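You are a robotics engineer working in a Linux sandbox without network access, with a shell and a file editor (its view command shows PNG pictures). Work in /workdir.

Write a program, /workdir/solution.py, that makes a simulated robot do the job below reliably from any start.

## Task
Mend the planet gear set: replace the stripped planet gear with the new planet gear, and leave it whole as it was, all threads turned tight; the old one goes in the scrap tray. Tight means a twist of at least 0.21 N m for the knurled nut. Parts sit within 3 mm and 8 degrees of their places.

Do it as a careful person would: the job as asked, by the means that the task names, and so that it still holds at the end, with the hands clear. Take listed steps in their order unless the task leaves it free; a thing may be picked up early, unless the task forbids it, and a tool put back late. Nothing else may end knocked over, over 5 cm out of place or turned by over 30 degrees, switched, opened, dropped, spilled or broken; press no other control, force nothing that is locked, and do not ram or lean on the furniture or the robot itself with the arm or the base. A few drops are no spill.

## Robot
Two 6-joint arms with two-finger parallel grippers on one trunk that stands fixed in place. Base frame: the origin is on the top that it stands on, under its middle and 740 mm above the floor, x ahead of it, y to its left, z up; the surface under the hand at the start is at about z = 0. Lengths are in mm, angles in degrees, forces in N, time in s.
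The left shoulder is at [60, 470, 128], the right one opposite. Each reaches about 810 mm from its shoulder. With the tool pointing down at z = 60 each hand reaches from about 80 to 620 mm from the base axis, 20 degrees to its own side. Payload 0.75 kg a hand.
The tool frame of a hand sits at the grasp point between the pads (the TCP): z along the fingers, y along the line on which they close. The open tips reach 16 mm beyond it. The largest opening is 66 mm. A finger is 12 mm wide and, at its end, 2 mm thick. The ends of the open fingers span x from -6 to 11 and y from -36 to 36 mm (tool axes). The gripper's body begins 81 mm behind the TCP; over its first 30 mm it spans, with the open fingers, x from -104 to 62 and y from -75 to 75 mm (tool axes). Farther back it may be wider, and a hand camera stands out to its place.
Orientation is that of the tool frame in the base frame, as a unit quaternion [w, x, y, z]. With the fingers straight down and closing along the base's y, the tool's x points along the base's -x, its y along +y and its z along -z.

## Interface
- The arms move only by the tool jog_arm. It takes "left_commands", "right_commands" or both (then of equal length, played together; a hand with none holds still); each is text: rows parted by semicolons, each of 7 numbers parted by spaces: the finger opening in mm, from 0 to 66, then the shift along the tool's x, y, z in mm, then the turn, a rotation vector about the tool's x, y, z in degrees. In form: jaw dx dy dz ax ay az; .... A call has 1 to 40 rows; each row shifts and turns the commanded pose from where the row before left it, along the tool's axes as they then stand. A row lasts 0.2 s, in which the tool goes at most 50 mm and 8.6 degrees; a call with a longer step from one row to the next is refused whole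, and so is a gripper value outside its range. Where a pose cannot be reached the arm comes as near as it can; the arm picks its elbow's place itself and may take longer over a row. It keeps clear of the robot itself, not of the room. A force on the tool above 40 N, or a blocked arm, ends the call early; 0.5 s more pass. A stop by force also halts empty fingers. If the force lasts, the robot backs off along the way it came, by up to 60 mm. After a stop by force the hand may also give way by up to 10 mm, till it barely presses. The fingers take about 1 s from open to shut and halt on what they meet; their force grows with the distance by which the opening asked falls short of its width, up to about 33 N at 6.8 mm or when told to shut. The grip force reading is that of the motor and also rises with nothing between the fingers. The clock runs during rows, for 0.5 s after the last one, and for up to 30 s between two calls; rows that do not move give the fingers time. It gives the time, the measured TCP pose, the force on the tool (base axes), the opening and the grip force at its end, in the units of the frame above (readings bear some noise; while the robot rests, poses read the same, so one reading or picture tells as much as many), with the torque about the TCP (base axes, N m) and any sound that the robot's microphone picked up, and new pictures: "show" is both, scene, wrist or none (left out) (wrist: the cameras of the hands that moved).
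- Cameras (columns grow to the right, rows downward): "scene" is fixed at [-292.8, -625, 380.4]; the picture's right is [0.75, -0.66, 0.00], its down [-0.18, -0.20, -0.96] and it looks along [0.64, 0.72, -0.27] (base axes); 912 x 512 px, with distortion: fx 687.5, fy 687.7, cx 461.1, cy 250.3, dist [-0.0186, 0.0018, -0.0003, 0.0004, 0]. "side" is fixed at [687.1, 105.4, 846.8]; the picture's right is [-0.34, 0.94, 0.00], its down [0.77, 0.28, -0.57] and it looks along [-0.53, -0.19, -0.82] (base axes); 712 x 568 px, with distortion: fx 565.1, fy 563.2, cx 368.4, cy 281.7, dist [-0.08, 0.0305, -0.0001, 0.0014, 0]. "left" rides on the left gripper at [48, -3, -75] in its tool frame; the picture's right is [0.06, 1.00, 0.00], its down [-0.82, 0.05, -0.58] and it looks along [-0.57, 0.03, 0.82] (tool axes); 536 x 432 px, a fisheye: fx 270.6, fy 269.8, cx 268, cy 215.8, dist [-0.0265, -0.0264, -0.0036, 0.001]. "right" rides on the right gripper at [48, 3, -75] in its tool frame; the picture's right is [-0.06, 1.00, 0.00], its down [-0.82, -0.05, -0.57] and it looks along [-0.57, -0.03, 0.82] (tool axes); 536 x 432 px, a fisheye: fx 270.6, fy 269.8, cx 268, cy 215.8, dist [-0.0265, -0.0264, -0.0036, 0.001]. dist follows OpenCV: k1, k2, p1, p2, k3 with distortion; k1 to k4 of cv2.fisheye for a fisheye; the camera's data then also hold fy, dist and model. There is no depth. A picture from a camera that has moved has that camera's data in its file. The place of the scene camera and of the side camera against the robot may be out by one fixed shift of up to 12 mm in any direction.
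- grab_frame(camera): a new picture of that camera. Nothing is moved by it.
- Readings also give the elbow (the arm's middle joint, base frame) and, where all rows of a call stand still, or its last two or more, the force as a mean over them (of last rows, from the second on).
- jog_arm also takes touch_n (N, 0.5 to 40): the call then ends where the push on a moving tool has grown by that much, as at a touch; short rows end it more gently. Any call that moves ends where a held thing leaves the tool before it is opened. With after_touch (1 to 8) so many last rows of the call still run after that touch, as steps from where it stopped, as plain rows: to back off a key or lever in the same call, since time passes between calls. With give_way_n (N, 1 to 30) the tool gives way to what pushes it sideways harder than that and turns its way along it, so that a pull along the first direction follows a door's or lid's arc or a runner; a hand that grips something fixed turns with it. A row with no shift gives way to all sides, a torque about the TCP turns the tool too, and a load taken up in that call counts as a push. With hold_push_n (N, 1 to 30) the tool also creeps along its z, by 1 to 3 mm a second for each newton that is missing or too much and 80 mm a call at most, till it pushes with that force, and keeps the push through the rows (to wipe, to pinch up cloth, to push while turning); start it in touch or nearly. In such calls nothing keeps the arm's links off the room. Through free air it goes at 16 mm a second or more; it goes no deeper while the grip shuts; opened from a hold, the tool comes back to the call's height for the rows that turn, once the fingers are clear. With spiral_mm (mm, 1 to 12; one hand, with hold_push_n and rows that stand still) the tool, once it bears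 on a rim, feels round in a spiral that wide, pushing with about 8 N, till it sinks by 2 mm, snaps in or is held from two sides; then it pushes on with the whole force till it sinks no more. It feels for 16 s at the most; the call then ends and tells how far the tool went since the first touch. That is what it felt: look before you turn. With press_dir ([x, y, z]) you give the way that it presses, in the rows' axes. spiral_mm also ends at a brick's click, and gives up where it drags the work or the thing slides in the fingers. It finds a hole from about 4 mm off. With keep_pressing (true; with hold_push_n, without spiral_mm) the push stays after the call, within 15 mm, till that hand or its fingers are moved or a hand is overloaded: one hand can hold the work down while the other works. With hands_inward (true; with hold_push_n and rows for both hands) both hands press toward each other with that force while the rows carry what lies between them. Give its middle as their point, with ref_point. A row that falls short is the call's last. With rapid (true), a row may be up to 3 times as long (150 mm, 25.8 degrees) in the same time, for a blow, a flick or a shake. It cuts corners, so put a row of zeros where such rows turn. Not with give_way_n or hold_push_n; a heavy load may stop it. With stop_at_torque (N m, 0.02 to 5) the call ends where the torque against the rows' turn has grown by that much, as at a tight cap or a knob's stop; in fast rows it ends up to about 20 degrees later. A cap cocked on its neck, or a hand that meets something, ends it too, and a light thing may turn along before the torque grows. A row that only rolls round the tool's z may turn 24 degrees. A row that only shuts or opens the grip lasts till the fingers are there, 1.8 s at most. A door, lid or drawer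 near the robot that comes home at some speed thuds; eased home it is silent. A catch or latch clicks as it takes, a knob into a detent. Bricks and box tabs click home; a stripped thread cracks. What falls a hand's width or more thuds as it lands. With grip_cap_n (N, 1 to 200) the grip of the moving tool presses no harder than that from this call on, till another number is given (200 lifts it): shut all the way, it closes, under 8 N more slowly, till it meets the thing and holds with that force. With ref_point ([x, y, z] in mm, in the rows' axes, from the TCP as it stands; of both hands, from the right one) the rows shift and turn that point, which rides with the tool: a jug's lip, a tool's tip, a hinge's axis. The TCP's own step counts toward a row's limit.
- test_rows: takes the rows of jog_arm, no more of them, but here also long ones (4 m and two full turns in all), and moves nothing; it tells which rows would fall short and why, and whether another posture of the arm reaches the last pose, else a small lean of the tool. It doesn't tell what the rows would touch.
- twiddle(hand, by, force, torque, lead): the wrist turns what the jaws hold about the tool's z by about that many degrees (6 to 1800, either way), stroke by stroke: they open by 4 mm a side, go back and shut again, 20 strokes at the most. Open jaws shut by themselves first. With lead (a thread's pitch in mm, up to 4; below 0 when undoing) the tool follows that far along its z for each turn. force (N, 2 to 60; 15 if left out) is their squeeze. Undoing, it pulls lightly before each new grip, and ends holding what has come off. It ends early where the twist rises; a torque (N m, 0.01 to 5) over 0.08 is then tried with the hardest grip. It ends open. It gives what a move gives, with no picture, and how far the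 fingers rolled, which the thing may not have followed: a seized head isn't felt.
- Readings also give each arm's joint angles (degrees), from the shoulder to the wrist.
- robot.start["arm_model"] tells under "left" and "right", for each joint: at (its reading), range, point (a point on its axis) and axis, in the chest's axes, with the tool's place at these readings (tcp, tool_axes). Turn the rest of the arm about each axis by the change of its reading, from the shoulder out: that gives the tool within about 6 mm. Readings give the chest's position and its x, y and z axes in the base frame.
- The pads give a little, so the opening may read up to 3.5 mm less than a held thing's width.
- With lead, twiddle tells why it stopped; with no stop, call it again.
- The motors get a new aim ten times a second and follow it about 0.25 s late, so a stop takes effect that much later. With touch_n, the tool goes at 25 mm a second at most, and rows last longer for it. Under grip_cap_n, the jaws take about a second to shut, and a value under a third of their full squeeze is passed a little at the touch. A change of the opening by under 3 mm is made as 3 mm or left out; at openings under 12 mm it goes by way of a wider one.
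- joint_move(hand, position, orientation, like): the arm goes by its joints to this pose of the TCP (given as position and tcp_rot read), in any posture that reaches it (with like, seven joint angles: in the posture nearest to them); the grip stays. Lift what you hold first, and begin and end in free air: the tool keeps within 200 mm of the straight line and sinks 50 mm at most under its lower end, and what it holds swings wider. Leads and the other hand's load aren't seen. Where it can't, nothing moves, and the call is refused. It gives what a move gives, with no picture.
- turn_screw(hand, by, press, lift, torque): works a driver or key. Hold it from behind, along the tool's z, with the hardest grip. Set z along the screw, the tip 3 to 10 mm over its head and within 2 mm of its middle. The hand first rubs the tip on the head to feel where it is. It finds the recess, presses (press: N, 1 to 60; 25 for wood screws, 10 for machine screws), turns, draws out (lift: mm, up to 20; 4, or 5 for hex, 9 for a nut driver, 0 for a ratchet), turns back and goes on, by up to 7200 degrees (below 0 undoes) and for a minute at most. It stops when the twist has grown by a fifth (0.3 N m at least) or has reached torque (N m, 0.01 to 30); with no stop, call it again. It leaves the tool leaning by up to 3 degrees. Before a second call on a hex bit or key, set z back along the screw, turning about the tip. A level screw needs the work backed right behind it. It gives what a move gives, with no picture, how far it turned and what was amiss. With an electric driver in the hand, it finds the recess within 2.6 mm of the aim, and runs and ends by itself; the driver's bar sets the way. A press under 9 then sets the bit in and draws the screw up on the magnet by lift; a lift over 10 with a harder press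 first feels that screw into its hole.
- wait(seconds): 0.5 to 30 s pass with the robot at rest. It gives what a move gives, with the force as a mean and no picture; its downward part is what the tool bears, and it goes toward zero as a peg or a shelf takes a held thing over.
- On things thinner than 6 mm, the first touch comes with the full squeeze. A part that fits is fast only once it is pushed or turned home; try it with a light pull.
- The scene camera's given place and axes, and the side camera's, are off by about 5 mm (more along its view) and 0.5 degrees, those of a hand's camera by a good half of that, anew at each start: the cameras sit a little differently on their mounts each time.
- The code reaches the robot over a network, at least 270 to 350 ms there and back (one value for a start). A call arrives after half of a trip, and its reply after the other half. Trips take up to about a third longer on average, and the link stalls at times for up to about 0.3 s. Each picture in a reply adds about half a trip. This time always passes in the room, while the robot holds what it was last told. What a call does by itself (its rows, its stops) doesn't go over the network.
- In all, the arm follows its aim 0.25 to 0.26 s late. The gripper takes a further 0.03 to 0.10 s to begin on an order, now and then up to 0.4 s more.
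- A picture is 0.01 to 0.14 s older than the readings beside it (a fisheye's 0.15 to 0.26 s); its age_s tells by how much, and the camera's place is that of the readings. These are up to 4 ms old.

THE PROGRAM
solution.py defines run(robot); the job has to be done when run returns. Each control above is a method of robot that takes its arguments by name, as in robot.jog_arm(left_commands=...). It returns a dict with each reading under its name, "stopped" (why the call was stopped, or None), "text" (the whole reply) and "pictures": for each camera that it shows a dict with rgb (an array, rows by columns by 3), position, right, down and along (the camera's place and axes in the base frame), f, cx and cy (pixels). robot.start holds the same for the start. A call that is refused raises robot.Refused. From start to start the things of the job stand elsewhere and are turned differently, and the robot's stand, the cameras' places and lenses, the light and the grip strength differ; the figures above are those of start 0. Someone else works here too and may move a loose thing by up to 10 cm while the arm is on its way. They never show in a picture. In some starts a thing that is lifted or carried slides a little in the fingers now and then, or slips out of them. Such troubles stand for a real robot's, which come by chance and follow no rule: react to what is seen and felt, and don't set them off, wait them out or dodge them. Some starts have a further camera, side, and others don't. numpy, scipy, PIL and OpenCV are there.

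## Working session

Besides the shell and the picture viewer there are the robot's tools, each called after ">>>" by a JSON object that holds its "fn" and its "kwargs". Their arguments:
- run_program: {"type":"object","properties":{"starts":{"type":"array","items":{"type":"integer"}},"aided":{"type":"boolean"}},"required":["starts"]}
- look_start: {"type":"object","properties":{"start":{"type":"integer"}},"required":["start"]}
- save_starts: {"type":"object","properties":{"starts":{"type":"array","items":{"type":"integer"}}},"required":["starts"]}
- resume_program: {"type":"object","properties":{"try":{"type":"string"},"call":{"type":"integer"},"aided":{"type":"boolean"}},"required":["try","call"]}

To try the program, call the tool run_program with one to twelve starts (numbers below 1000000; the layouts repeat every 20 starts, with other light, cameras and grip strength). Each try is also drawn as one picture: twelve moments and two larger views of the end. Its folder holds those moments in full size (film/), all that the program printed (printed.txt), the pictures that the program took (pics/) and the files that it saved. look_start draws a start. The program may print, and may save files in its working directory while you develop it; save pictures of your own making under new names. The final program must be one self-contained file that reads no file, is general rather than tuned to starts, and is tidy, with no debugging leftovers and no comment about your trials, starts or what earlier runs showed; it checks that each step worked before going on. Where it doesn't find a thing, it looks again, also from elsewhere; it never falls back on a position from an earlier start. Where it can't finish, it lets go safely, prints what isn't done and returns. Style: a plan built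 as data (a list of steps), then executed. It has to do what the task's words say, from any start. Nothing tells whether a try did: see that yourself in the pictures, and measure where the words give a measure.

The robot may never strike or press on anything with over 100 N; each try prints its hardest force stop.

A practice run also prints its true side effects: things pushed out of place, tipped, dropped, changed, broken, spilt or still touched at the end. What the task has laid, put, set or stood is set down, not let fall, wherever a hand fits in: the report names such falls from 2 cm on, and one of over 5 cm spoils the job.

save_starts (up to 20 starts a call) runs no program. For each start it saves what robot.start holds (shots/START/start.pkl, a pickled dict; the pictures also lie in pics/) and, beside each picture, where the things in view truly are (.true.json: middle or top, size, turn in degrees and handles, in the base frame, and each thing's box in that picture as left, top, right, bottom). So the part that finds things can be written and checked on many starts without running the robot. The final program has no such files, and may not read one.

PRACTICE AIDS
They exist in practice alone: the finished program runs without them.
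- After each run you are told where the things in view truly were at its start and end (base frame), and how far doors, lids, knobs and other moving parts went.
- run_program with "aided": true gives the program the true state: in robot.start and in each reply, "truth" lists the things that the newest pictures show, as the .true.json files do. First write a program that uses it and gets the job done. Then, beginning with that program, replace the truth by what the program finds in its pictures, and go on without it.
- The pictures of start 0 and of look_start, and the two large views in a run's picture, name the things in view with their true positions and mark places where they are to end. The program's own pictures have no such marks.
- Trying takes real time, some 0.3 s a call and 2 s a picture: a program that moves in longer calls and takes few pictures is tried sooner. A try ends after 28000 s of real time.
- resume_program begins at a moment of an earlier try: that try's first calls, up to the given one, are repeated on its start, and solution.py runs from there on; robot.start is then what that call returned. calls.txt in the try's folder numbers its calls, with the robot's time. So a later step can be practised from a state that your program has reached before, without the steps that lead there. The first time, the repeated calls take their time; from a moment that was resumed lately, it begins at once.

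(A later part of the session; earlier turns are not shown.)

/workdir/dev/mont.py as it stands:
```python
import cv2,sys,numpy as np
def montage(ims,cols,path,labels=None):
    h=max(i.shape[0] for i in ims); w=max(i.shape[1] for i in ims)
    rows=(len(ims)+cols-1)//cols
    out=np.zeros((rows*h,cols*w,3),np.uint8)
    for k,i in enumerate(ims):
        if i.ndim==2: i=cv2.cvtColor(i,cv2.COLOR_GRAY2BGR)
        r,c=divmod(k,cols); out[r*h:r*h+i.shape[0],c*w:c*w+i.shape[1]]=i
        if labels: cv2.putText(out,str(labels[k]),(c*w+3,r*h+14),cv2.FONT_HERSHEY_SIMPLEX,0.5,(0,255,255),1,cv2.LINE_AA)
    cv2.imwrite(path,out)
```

View /workdir/v/a.png

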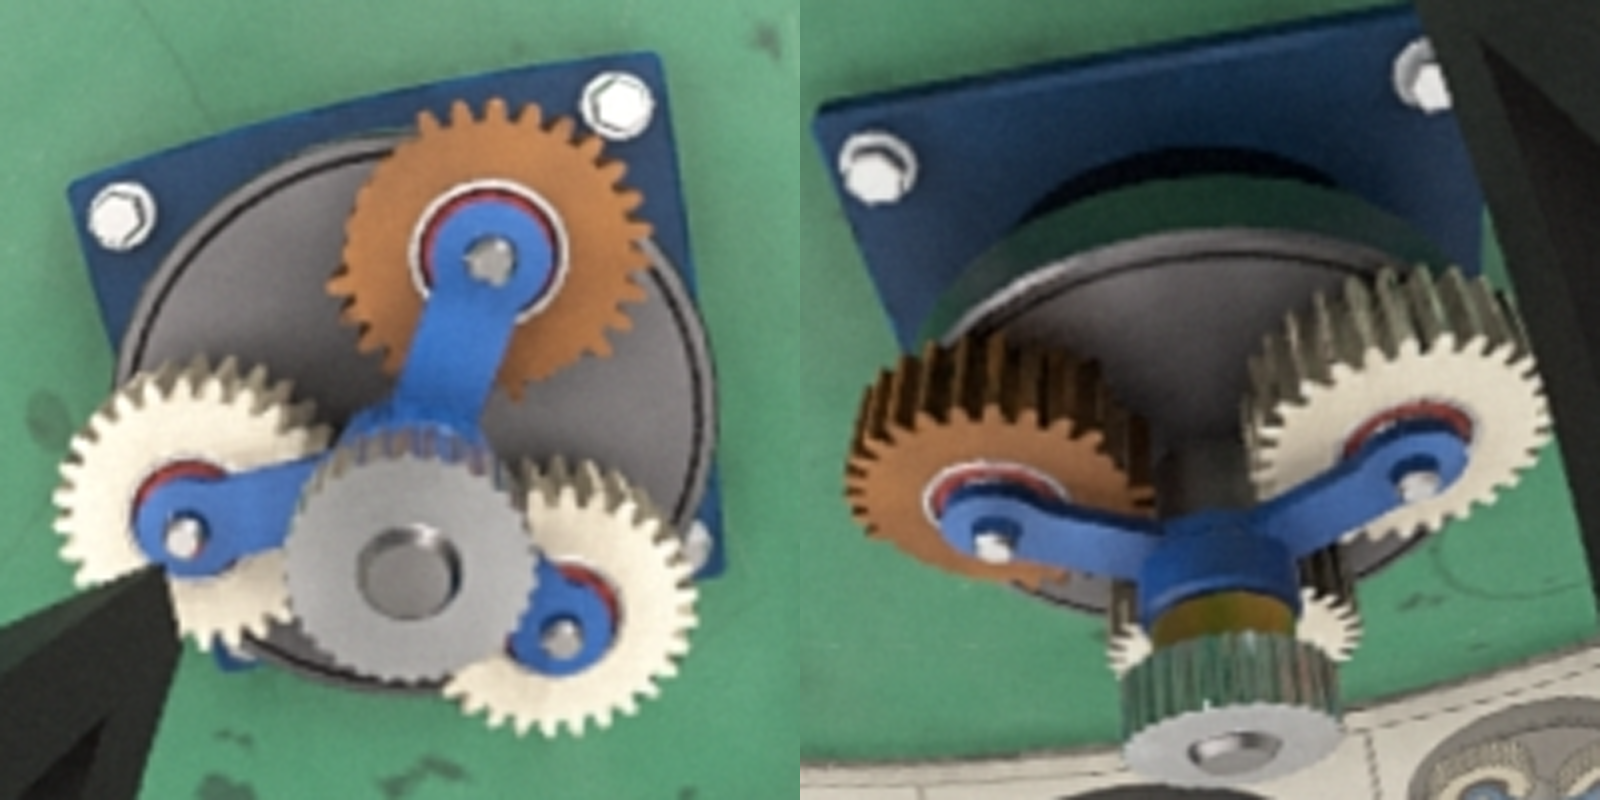

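View /workdir/v/b.png

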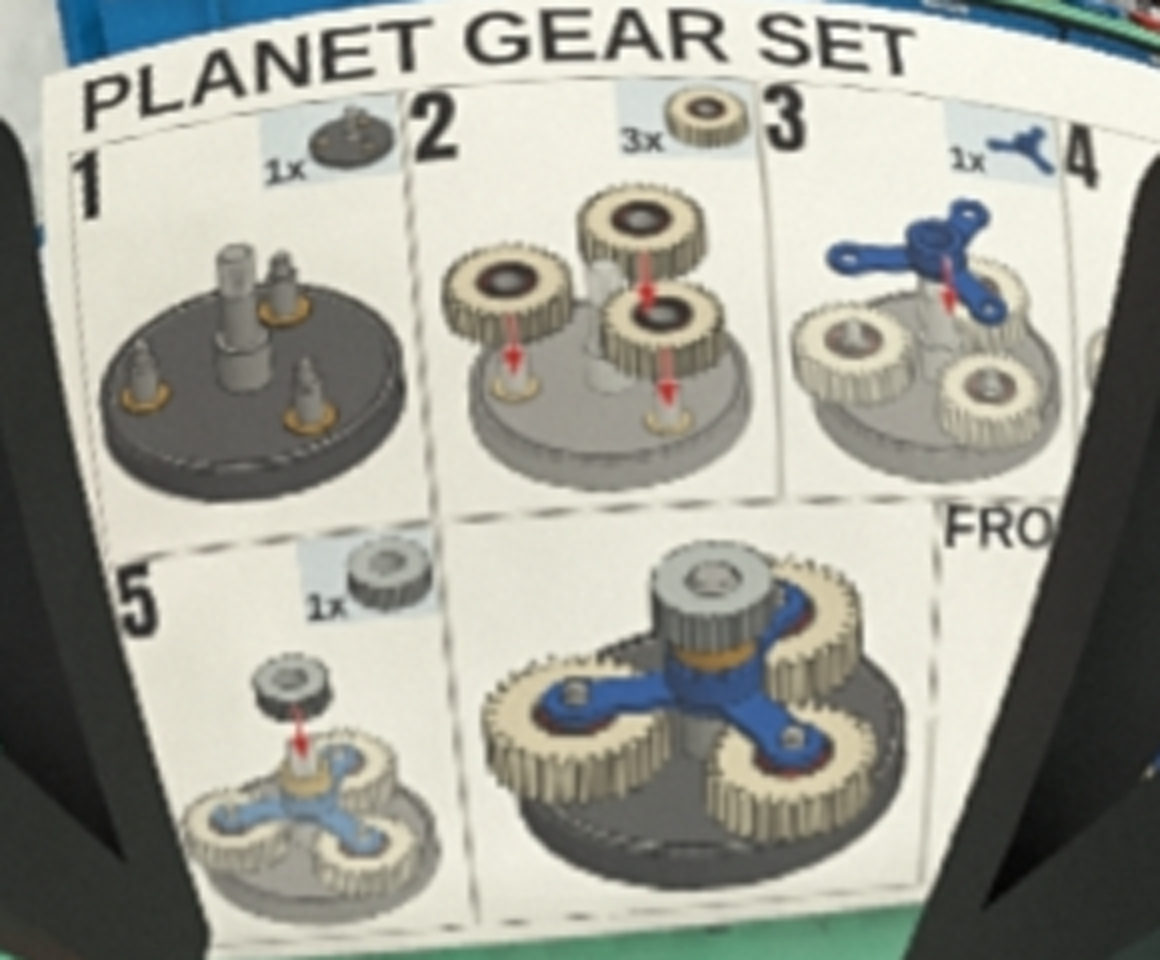

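```bash
cd /workdir; cat > dev/kin.py <<'E'
import numpy as np
from scipy.spatial.transform import Rotation as Rot
def rot(v): return Rot.from_rotvec(v,degrees=True).as_matrix()
def rv(R): return Rot.from_matrix(R).as_rotvec(degrees=True)
def pose(r,h):
    q=r[h+'_tcp_rot']; return np.array(r[h+'_position']),Rot.from_quat([q[1],q[2],q[3],q[0]]).as_matrix()
class Kin:
    def __init__(s,start,h):
        m=start['arm_model'][h]; s.h=h
        s.idx=[i for i,(a,b) in enumerate(m['range']) if b>a]
        C=np.array(start['chest axes']).T; c=np.array(start['chest position'])
        s.at=np.array(m['at'])[s.idx]; s.pt=np.array(m['point'])[s.idx]@C.T+c; s.ax=np.array(m['axis'])[s.idx]@C.T
        s.ax/=np.linalg.norm(s.ax,axis=1)[:,None]
        s.tcp=C@m['tcp']+c; s.R=Rot.from_matrix(C@np.array(m['tool_axes']).T).as_matrix()
    def fk(s,q,jac=False):
        R=np.eye(3);t=np.zeros(3);A=[];P=[]
        for a,p,d in zip(s.ax,s.pt,q-s.at):
            A.append(R@a);P.append(R@p+t)
            Q=rot(a*d); t=t+R@(p-Q@p); R=R@Q
        p=R@s.tcp+t
        if jac:
            A=np.array(A);P=np.array(P)
            return p,R@s.R,np.vstack([np.cross(A,p-P).T*np.pi/180,A.T])
        return p,R@s.R
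    def ik(s,p,R,q):
        q=np.array(q,float)
        for i in range(20):
            a,B,J=s.fk(q,True); e=np.r_[p-a,rv(R@B.T)]
            q+=np.linalg.solve(J,e)
            if abs(e).max()<1e-4: break
        return q
    def read(s,r):
        q0=np.array(r[s.h+'_joint angles'])[s.idx]; p,R=pose(r,s.h)
        a,B,J=s.fk(q0,True); e=np.r_[p-a,rv(R@B.T)]
        W=np.array([1/.06]*3+[1/.04]*3)
        return q0+np.linalg.lstsq(np.vstack([J*W[:,None],np.eye(6)/.03]),np.r_[e*W,np.zeros(6)],rcond=None)[0]
E
cat > /tmp/t.py <<'E'
import sys; sys.path.insert(0,'dev')
from kin import *
import pickle
np.set_printoptions(suppress=True,linewidth=200,precision=2)
L=pickle.load(open('runs/002_start19/log.pkl','rb'))
K=Kin(pickle.load(open('shots/19/start.pkl','rb')),'right')
for l in L:
    if l[0]=='go':
        q=K.read(l[3]); qc=K.ik(l[1],l[2],q)
        print(qc,q-qc,K.fk(q)[0]-pose(l[3],'right')[0])
E
python3 /tmp/t.py
```

```text
[ 27.39 -18.13  93.17  -0.24 105.52  27.38] [-0.1   0.02 -0.01  0.14 -0.01 -0.08] [-0.02 -0.01 -0.04]
[ 27.39 -18.13  93.17  -0.24 105.52  27.38] [-0.1   0.02 -0.01  0.14 -0.01 -0.08] [-0.02 -0.01 -0.04]
[81.24  6.9  86.73  0.04 86.38 81.18] [ 0.19 -0.2   0.69 -0.47  0.02  0.12] [0.01 0.01 0.01]
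[81.24  6.9  86.73  0.04 86.38 81.18] [ 0.19 -0.2   0.69 -0.47  0.02  0.12] [0.01 0.01 0.01]
[81.24  6.9  86.73  0.04 86.38 81.18] [ 0.19 -0.2   0.69 -0.47  0.02  0.12] [0.01 0.01 0.01]
[81.24  8.27 94.57  0.04 77.17 81.17] [ 0.24 -0.18 -0.38 -0.46  0.14  0.19] [-0.03  0.   -0.01]
[76.99  9.99 95.17  0.04 74.85 76.92] [ 0.35 -0.1  -0.55 -0.52  0.35  0.38] [0.03 0.03 0.01]
[76.85 10.03 95.11  0.04 74.87 76.78] [ 0.44 -0.11 -0.49 -0.55  0.31  0.5 ] [-0.01  0.02  0.03]
[76.71 10.07 95.05  0.04 74.88 76.64] [ 0.36 -0.16 -0.43 -0.55  0.3   0.43] [-0.02  0.03  0.02]
[76.58 10.11 94.99  0.04 74.9  76.5 ] [ 0.41 -0.14 -0.35 -0.55  0.21  0.48] [-0.    0.06  0.01]
[76.44 10.16 94.94  0.04 74.92 76.36] [ 0.55 -0.19 -0.29 -0.55  0.2   0.62] [-0.    0.06  0.01]
[76.3  10.2  94.88  0.04 74.93 76.23] [ 0.51 -0.25 -0.22 -0.53  0.04  0.56] [-0.01 -0.   -0.02]
[76.16 10.24 94.82  0.04 74.95 76.09] [ 0.53 -0.22 -0.13 -0.55  0.05  0.59] [-0.01  0.04 -0.02]
[76.3  10.2  94.88  0.04 74.93 76.23] [ 0.39 -0.16 -0.18 -0.55  0.06  0.45] [-0.01  0.04 -0.01]
[76.44 10.16 94.94  0.04 74.92 76.36] [ 0.25 -0.12 -0.2  -0.52  0.1   0.31] [-0.02  0.01  0.01]
[76.58 10.11 94.99  0.04 74.9  76.5 ] [ 0.1  -0.08 -0.27 -0.53  0.11  0.17] [-0.03  0.01  0.01]
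[76.71 10.07 95.05  0.04 74.88 76.64] [ 0.14 -0.03 -0.24 -0.49  0.09  0.16] [ 0.03 -0.02  0.03]
[76.85 10.03 95.11  0.04 74.87 76.78] [ 0.15  0.01 -0.24 -0.51  0.05  0.2 ] [-0.    0.04  0.04]
[76.99  9.99 95.17  0.04 74.85 76.92] [ 0.19  0.03 -0.31 -0.52  0.08  0.26] [-0.01  0.04  0.01]
[77.13  9.95 95.22  0.04 74.84 77.06] [ 0.09  0.07 -0.3  -0.51  0.09  0.13] [ 0.01 -0.    0.  ]
[77.27  9.91 95.28  0.04 74.82 77.2 ] [ 0.15  0.11 -0.37 -0.51  0.1   0.19] [ 0.   -0.02 -0.01]
[77.3  10.09 95.03  0.04 74.89 77.23] [ 0.12 -0.06 -0.13 -0.51  0.03  0.16] [ 0.   -0.02 -0.01]
[77.34 10.26 94.79  0.04 74.96 77.26] [ 0.1  -0.23  0.09 -0.51  0.02  0.13] [ 0.   -0.04  0.01]
[77.37 10.44 94.54  0.04 75.03 77.29] [ 0.11 -0.14  0.33 -0.55 -0.05  0.18] [-0.03 -0.02  0.01]
[77.4  10.62 94.29  0.04 75.09 77.33] [ 0.08 -0.19  0.54 -0.52 -0.08  0.15] [-0.03  0.02  0.02]
[77.43 10.8  94.05  0.04 75.16 77.36] [ 0.13 -0.2   0.67 -0.53 -0.14  0.15] [ 0.04  0.   -0.01]
[77.46 10.97 93.8   0.04 75.24 77.39] [ 0.06 -0.17  0.55 -0.53 -0.22  0.1 ] [0.01 0.04 0.02]
[77.43 10.8  94.05  0.04 75.16 77.36] [ 0.14 -0.01  0.33 -0.56 -0.18  0.22] [-0.04 -0.01 -0.  ]
[77.4  10.62 94.29  0.04 75.09 77.33] [ 0.17  0.17  0.08 -0.56 -0.11  0.25] [-0.04 -0.01 -0.  ]
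[77.37 10.44 94.54  0.04 75.03 77.29] [ 0.2   0.35 -0.17 -0.56 -0.04  0.28] [-0.04 -0.01 -0.  ]
[77.34 10.26 94.79  0.04 74.96 77.26] [ 0.23  0.53 -0.42 -0.56  0.02  0.31] [-0.04 -0.01 -0.  ]
[77.3  10.09 95.03  0.04 74.89 77.23] [ 0.3   0.67 -0.23 -0.52  0.04  0.35] [-0.    0.02 -0.03]
[77.27  9.91 95.28  0.04 74.82 77.2 ] [ 0.31  0.9  -0.32 -0.54  0.04  0.38] [-0.03 -0.03  0.01]
[77.24  9.73 95.52  0.04 74.75 77.17] [ 0.34  1.04 -0.47 -0.51  0.14  0.41] [-0.03 -0.02 -0.02]
[77.21  9.55 95.77  0.04 74.69 77.14] [ 0.4   1.22 -0.43 -0.56  0.15  0.45] [ 0.01  0.04 -0.01]
[77.21  9.5  95.64  0.04 74.87 77.14] [ 0.4   1.28 -0.31 -0.56 -0.04  0.45] [ 0.    0.03 -0.01]
[77.21  9.46 95.51  0.04 75.05 77.14] [ 0.4   1.33 -0.18 -0.56 -0.22  0.45] [ 0.    0.03 -0.01]
[77.21  9.41 95.38  0.04 75.22 77.14] [ 0.39  1.38 -0.06 -0.56 -0.33  0.45] [0.   0.03 0.01]
[77.21  9.36 95.24  0.04 75.4  77.14] [ 0.38  1.42  0.08 -0.54 -0.29  0.44] [-0.01  0.04 -0.  ]
[77.21  9.31 95.11  0.04 75.58 77.14] [ 0.39  1.48  0.19 -0.55 -0.27  0.45] [-0.    0.   -0.01]
[77.21  9.27 94.98  0.04 75.76 77.14] [ 0.38  1.54  0.32 -0.57 -0.29  0.45] [-0.01  0.01  0.02]
[77.21  9.22 94.84  0.04 75.94 77.14] [ 0.39  1.55  0.47 -0.54 -0.3   0.45] [-0.    0.02 -0.03]
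[77.21  9.17 94.71  0.04 76.12 77.14] [ 0.4   1.61  0.59 -0.55 -0.32  0.45] [-0.    0.01 -0.01]
[77.21  9.22 94.84  0.04 75.94 77.14] [ 0.4   1.57  0.41 -0.55 -0.15  0.45] [-0.01 -0.03 -0.02]
[77.21  9.27 94.98  0.04 75.76 77.14] [ 0.4   1.52  0.28 -0.55  0.03  0.45] [-0.01 -0.03 -0.02]
[77.21  9.31 95.11  0.04 75.58 77.14] [ 0.39  1.48  0.14 -0.55  0.21  0.45] [-0.02 -0.03 -0.02]
[77.21  9.36 95.24  0.04 75.4  77.14] [ 0.38  1.41  0.04 -0.54  0.13  0.44] [-0.02 -0.   -0.04]
[77.21  9.41 95.38  0.04 75.22 77.14] [ 0.35  1.37 -0.11 -0.53  0.16  0.37] [ 0.03 -0.02 -0.01]
[77.21  9.46 95.51  0.04 75.05 77.14] [ 0.34  1.3  -0.22 -0.52  0.15  0.36] [ 0.03  0.01 -0.01]
[77.21  9.5  95.64  0.04 74.87 77.14] [ 0.34  1.29 -0.35 -0.56  0.15  0.37] [ 0.02 -0.03 -0.02]
[77.21  9.55 95.77  0.04 74.69 77.14] [ 0.33  1.26 -0.43 -0.54  0.13  0.36] [0.03 0.02 0.01]
[76.99 10.01 95.14  0.02 74.89 31.93] [ 0.45  0.8   0.2  -0.39 -0.01  0.56] [0.02 0.04 0.04]
[ 77.    10.02  95.12  -0.02  74.9  -13.05] [ 0.31  0.79  0.17 -0.49  0.07  0.33] [-0.01  0.    0.03]
[ 77.02  10.02  95.12  -0.04  74.88 -58.03] [ 0.29  0.79  0.17 -0.53 -0.09  0.5 ] [-0.02 -0.01  0.01]
[ 77.     9.98  95.19   0.04  74.81 121.93] [ 0.28  0.82  0.14 -0.51  0.02  0.26] [-0.01  0.02 -0.01]
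[ 77.02   9.98  95.19   0.01  74.79 166.95] [ 0.27  0.82  0.13 -0.47 -0.    0.24] [-0.01  0.02  0.01]
[87.05  8.22 97.59  0.04 74.19 86.98] [ 0.22  1.71 -0.44 -0.56  0.11  0.51] [-0.02  0.03  0.03]
[ 89.99  12.61 104.79   0.05  62.59  89.9 ] [-0.22  0.07 -0.6  -0.44  0.41  0.09] [-0.02  0.   -0.01]
[ 89.98  -2.45 124.81   0.03  57.66  44.9 ] [ 0.04  1.54 -0.54 -0.61  0.21  0.6 ] [ 0.01 -0.01  0.01]
[ 72.75  -1.8  124.04  -0.02  57.8  -17.3 ] [ 0.34  0.46  0.33 -0.68 -0.13  0.58] [-0.03 -0.05  0.04]
[ 69.44 -13.46 129.97  -0.02  63.52 -20.61] [ 0.92  1.05 -0.33 -0.69 -0.28  1.1 ] [-0.05 -0.01  0.02]
[ 69.44 -13.46 129.97  -0.02  63.52 -20.61] [ 0.92  1.01 -0.19 -0.71 -0.27  1.1 ] [-0.06 -0.03  0.05]
[ 69.44 -13.46 129.97  -0.02  63.52 -20.61] [ 0.92  1.01 -0.19 -0.71 -0.27  1.1 ] [-0.06 -0.03  0.05]
[ 69.44 -13.46 129.97  -0.02  63.52 -20.61] [ 0.92  1.01 -0.19 -0.71 -0.27  1.1 ] [-0.06 -0.03  0.05]
[ 69.44 -13.46 129.97  -0.02  63.52 -20.61] [ 0.92  1.01 -0.19 -0.71 -0.27  1.1 ] [-0.06 -0.03  0.05]
[ 69.44 -13.46 129.97  -0.02  63.52 -20.61] [ 0.92  1.01 -0.19 -0.71 -0.27  1.1 ] [-0.06 -0.03  0.05]
```

```bash
cd /workdir; cat > /tmp/t.py <<'E'
import sys; sys.path.insert(0,'dev')
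from mont import *
import pickle
ims=[]
for s in range(20):
    d=pickle.load(open(f'shots/{s}/start.pkl','rb'))
    ims.append(cv2.resize(d['pictures']['right']['rgb'][:,:,::-1],None,fx=.66,fy=.66,interpolation=cv2.INTER_AREA))
    p=d['pictures']
    print(s,p['right']['f'],p['right']['cx'],p['right']['dist'],p['scene']['f'],p['scene']['rgb'].shape,p['side']['position'])
montage(ims,5,'v/a.png',list(range(20)))
E
python3 /tmp/t.py
```

```text
0 270.6 268.0 [-0.0265 -0.0264 -0.0036  0.001 ] 687.5 (512, 912, 3) [687.1 105.4 846.8]
1 270.6 268.0 [-0.0265 -0.0264 -0.0036  0.001 ] 687.5 (512, 912, 3) [-173.5  582.7 1150.1]
2 270.6 268.0 [-0.0265 -0.0264 -0.0036  0.001 ] 635.8 (512, 912, 3) [-485.2  738.6  871.6]
3 270.6 268.0 [-0.0265 -0.0264 -0.0036  0.001 ] 687.5 (512, 912, 3) [-195.3  393.3  831.6]
4 270.6 268.0 [-0.0265 -0.0264 -0.0036  0.001 ] 645.8 (512, 912, 3) [751.9 -53.8 802.7]
5 270.6 268.0 [-0.0265 -0.0264 -0.0036  0.001 ] 687.5 (512, 912, 3) [-171.3  501.1  763.8]
6 270.6 268.0 [-0.0265 -0.0264 -0.0036  0.001 ] 645.0 (512, 912, 3) [-566.5  948.4 1264.2]
7 270.6 268.0 [-0.0265 -0.0264 -0.0036  0.001 ] 687.5 (512, 912, 3) [ -95.2  645.4 1136.1]
8 270.6 268.0 [-0.0265 -0.0264 -0.0036  0.001 ] 687.5 (512, 912, 3) [-219.   494.6  780.9]
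9 270.6 268.0 [-0.0265 -0.0264 -0.0036  0.001 ] 651.3 (512, 912, 3) [-169.1 -327.8  812.9]
10 270.6 268.0 [-0.0265 -0.0264 -0.0036  0.001 ] 651.6 (512, 912, 3) [-234.   534.1  707.1]
11 270.6 268.0 [-0.0265 -0.0264 -0.0036  0.001 ] 634.1 (512, 912, 3) [-329.5 -494.4  603.4]
12 270.6 268.0 [-0.0265 -0.0264 -0.0036  0.001 ] 687.5 (512, 912, 3) [-259.9  363.4  618.8]
13 270.6 268.0 [-0.0265 -0.0264 -0.0036  0.001 ] 687.5 (512, 912, 3) [-155.7  532.2  729.3]
14 270.6 268.0 [-0.0265 -0.0264 -0.0036  0.001 ] 682.2 (512, 912, 3) [-203.8 -516.5  603.7]
15 270.6 268.0 [-0.0265 -0.0264 -0.0036  0.001 ] 687.5 (512, 912, 3) [-705.7 -896.3 1089.8]
16 270.6 268.0 [-0.0265 -0.0264 -0.0036  0.001 ] 687.5 (512, 912, 3) [-717.5 1113.3  942.3]
17 270.6 268.0 [-0.0265 -0.0264 -0.0036  0.001 ] 621.8 (512, 912, 3) [-792.7 -525.8 1268. ]
18 270.6 268.0 [-0.0265 -0.0264 -0.0036  0.001 ] 687.5 (512, 912, 3) [-148.3 -417.2  670.2]
19 270.6 268.0 [-0.0265 -0.0264 -0.0036  0.001 ] 687.5 (512, 912, 3) [-274.5  495.3  907.9]
```

View /workdir/v/a.png

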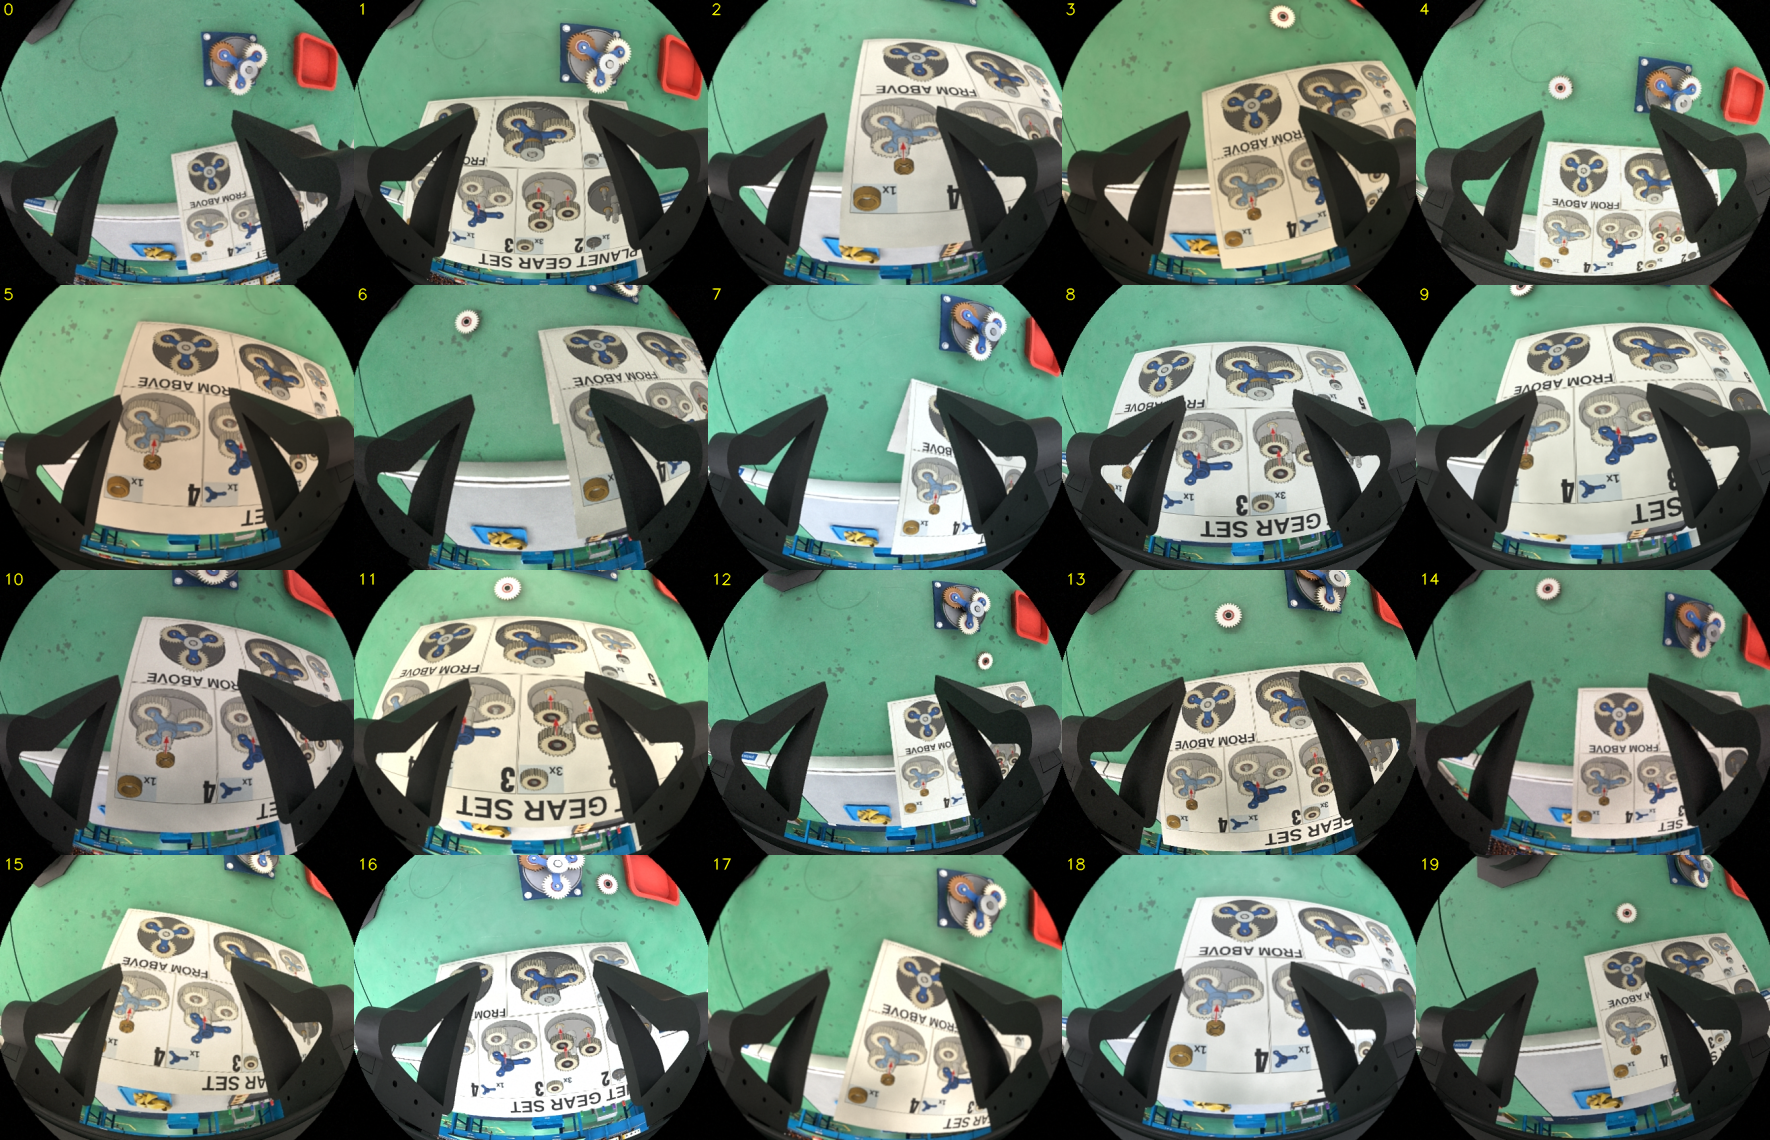

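```bash
cd /workdir; cat > dev/cam.py <<'E'
import numpy as np, cv2
from scipy.spatial.transform import Rotation as Rot
def frame(R,p):
    T=np.eye(4);T[:3,:3]=R;T[:3,3]=p;return T
def apply(T,P): return np.asarray(P,float)@T[:3,:3].T+T[:3,3]
def delta(x): return frame(Rot.from_rotvec(x[3:],degrees=True).as_matrix(),x[:3])
def undelta(T): return np.r_[T[:3,3],Rot.from_matrix(T[:3,:3]).as_rotvec(degrees=True)]
inv=np.linalg.inv
def campose(p): return frame(Rot.from_matrix(np.c_[p['right'],p['down'],p['along']]).as_matrix(),p['position'])
def proj(p,P):
    P=np.asarray(P,float)
    r=np.hypot(P[...,0],P[...,1])+1e-9; t=np.arctan2(r,P[...,2]);k=p['dist'];t2=t*t
    s=t*(1+t2*(k[0]+t2*(k[1]+t2*(k[2]+t2*k[3]))))/r
    return np.stack([p['cx']+p['f']*s*P[...,0],p['cy']+p['fy']*s*P[...,1]],-1)
def rect(p,T,z,c=(0,0),half=60,s=6):
    g=(np.arange(2*half*s)+.5)/s-half
    X,Y=np.meshgrid(g+c[0],-g+c[1]); uv=proj(p,apply(inv(T),np.stack([X,Y,0*X+z],-1))).astype(np.float32)
    return cv2.remap(p['rgb'][:,:,::-1],uv[...,0],uv[...,1],cv2.INTER_CUBIC)
E
cat > /tmp/t.py <<'E'
import sys; sys.path.insert(0,'dev')
from mont import *; from cam import *
from scipy.optimize import least_squares
import pickle
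np.set_printoptions(suppress=True,linewidth=200,precision=2)
L=pickle.load(open('runs/002_start19/log.pkl','rb'))
P=[l[1]['pictures']['right'] for l in L if l[0]=='pic']
F=frame(np.eye(3),[150,-80,0])
def pts(m):
    a,zp,b,zb,zpin=m
    return dict(c1=[a,-a,zp],c2=[-a,-a,zp],c3=[-a,a,zp],c4=[a,a,zp],b1=[b,-b,zb],b2=[-b,-b,zb],b3=[-b,b,zb],s=[-17,-29.44,zpin],g0=[34,0,zpin],g1=[-17,29.44,zpin],n=[0,0,94],c2b=[-a,-a,0])
obs={5:((140,30),dict(c1=(66,190),c2=(657,50),c3=(724,574),c4=(220,671),b1=(119,218),b2=(617,104),s=(490,262),g0=(185,538),g1=(562,637),n=(408,572))),
10:((195-200,190),dict(c2=(812,126),c2b=(822,102),b2=(872,178),b3=(1440,88),s=(993,548),g1=(1420,487),n=(1235,748)))}
def res(x):
    r=[];M=pts(x[:5])
    for k,(i,(o,d)) in enumerate(obs.items()):
        T=inv(F)@campose(P[i])@delta(x[5+6*k:11+6*k])
        for n,uv in d.items(): r+=list(proj(P[i],apply(inv(T),M[n]))-((np.array(uv)+.5)/4-.5+o))
    return np.array(r)
o=least_squares(res,np.r_[55,6,45,11,68,np.zeros(12)]);print(o.x,o.fun)
T=inv(F)@campose(P[5])@delta(o.x[5:11])
montage([rect(P[5],T,60,s=7),rect(P[5],T,44,s=7)],2,'v/a.png')
E
python3 /tmp/t.py
```

```text
[55.22  8.46 46.04 12.32 66.5   9.85 -5.13 -9.42 -1.67 -0.08  8.24  1.46  5.   -8.6   5.53 -3.44  5.87] [-0.08 -0.82 -0.33  0.62  0.04 -0.17  0.96  0.25 -0.7  -0.14  0.22  0.02  0.01  0.27 -0.09  0.02 -0.16  0.26  0.07 -0.33 -0.35  0.22 -0.2  -0.18  0.63 -0.06 -0.21  0.02  0.17 -0.22  0.13 -0.03 -0.17
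  0.26]
```

View /workdir/v/a.png

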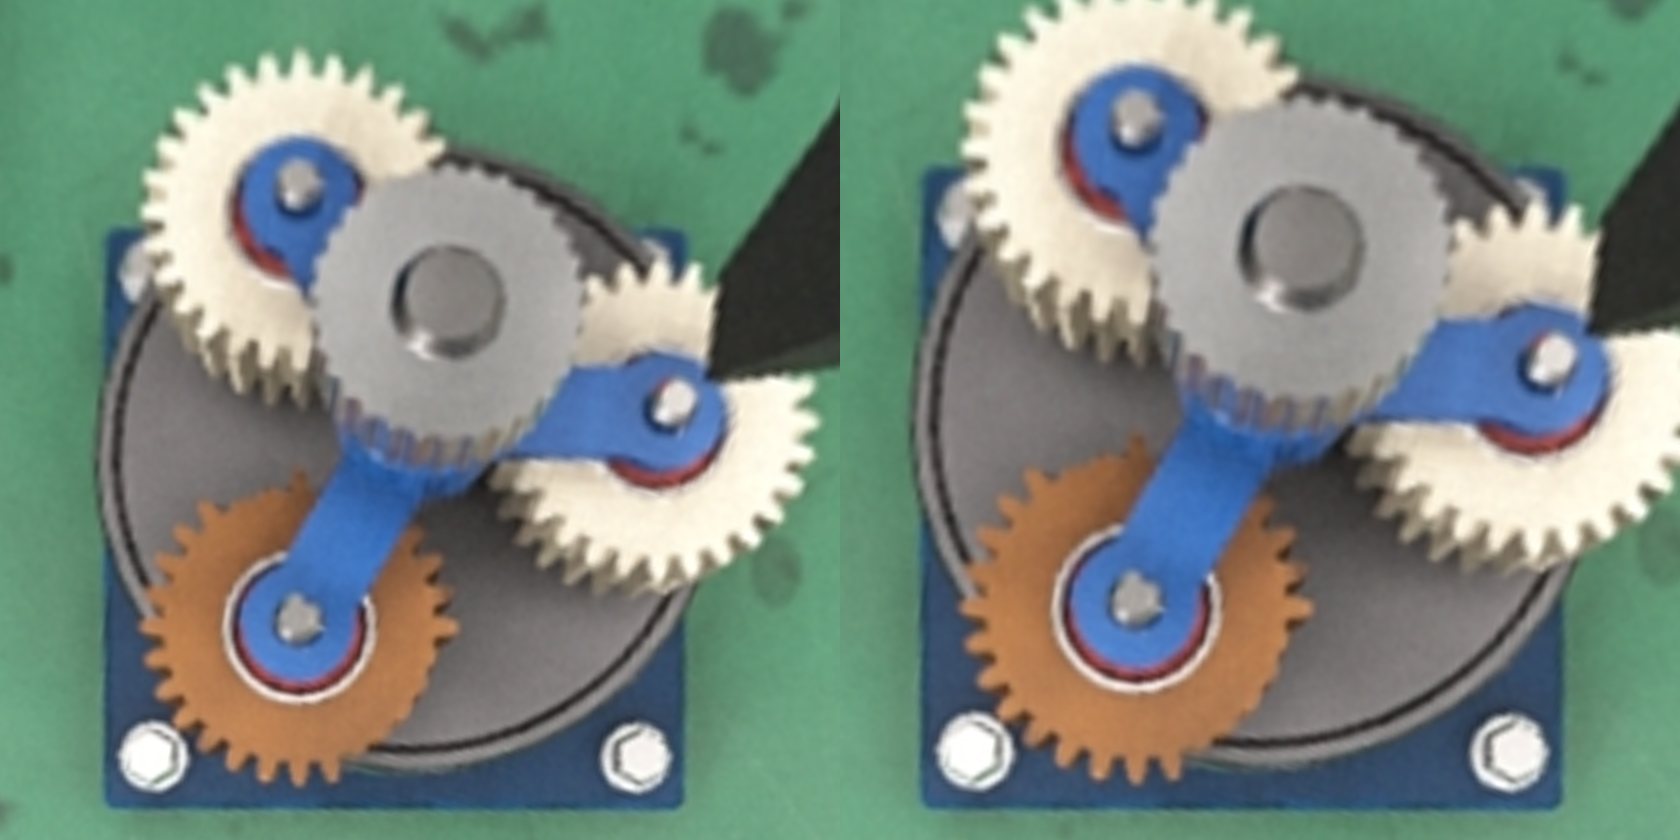

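```bash
cd /workdir; cat > /tmp/t.py <<'E'
import sys; sys.path.insert(0,'dev')
from mont import *; from cam import *
import pickle
L=pickle.load(open('runs/002_start19/log.pkl','rb'))
P=[l[1]['pictures']['right'] for l in L if l[0]=='pic']
def c(i,o,x,y): return P[i]['rgb'][y//4+o[1]-0:y//4+o[1]+2,x//4+o[0]:x//4+o[0]+2].reshape(-1,3).mean(0).round()
for n,(x,y) in dict(table=(300,40),table2=(100,760),plate=(190,180),bolt=(617,104),carrier=(230,280),rim=(150,272),groove=(220,205),brown=(560,170),cream=(110,480),seal=(185,465),ret=(450,350),nut=(350,620),stud=(408,572),finger=(80,680),gside=(260,390)).items(): print(n,c(5,(140,30),x,y))
for n,(x,y) in dict(table=(850,620),plate=(1100,110),pside=(1000,80),ped=(1200,160),cside=(1200,200),carrier=(1200,300),brown=(900,460),bside=(930,380),cream=(1500,420),gside=(1400,310),ret=(1080,540),retside=(1220,560),collar=(1200,620),nside=(1220,670),nut=(1180,740)).items(): print(n,c(10,(-5,190),x,y))
ims=[p['rgb'][:,:,::-1] for p in P]
def z(i,x,y,w=300,h=200,s=3): return (255*(cv2.resize(ims[i][y:y+h,x:x+w],None,fx=s,fy=s,interpolation=cv2.INTER_CUBIC)/255.)**.6).astype(np.uint8)
montage([z(0,120,140),z(14,120,140),z(16,120,140),z(17,120,140)],2,'v/a.png')
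print([l[3]['right_opening'] for l in L[-12:] if l[0]=='go'])
E
python3 /tmp/t.py
```

```text
table [105. 155. 122.]
table2 [42. 43. 39.]
plate [ 55.  76. 106.]
bolt [255. 255. 254.]
carrier [124. 120. 120.]
rim [82. 88. 96.]
groove [133. 131. 131.]
brown [181. 125.  82.]
cream [252. 246. 226.]
seal [132.  71.  72.]
ret [ 62. 116. 192.]
nut [162. 159. 157.]
stud [136. 132. 127.]
finger [42. 43. 39.]
gside [129. 119. 100.]
table [ 96. 150. 117.]
plate [23. 44. 65.]
pside [35. 57. 80.]
ped [ 3.  5. 10.]
cside [25. 48. 38.]
carrier [79. 76. 75.]
brown [158. 110.  72.]
bside [34. 21.  7.]
cream [218. 208. 188.]
gside [104. 102.  86.]
ret [ 85. 117. 172.]
retside [28. 50. 81.]
collar [76. 67. 20.]
nside [62. 89. 73.]
nut [175. 174. 171.]
[49.9, 43.9, 29.9, 20.0, 9.9, 0.0]
```

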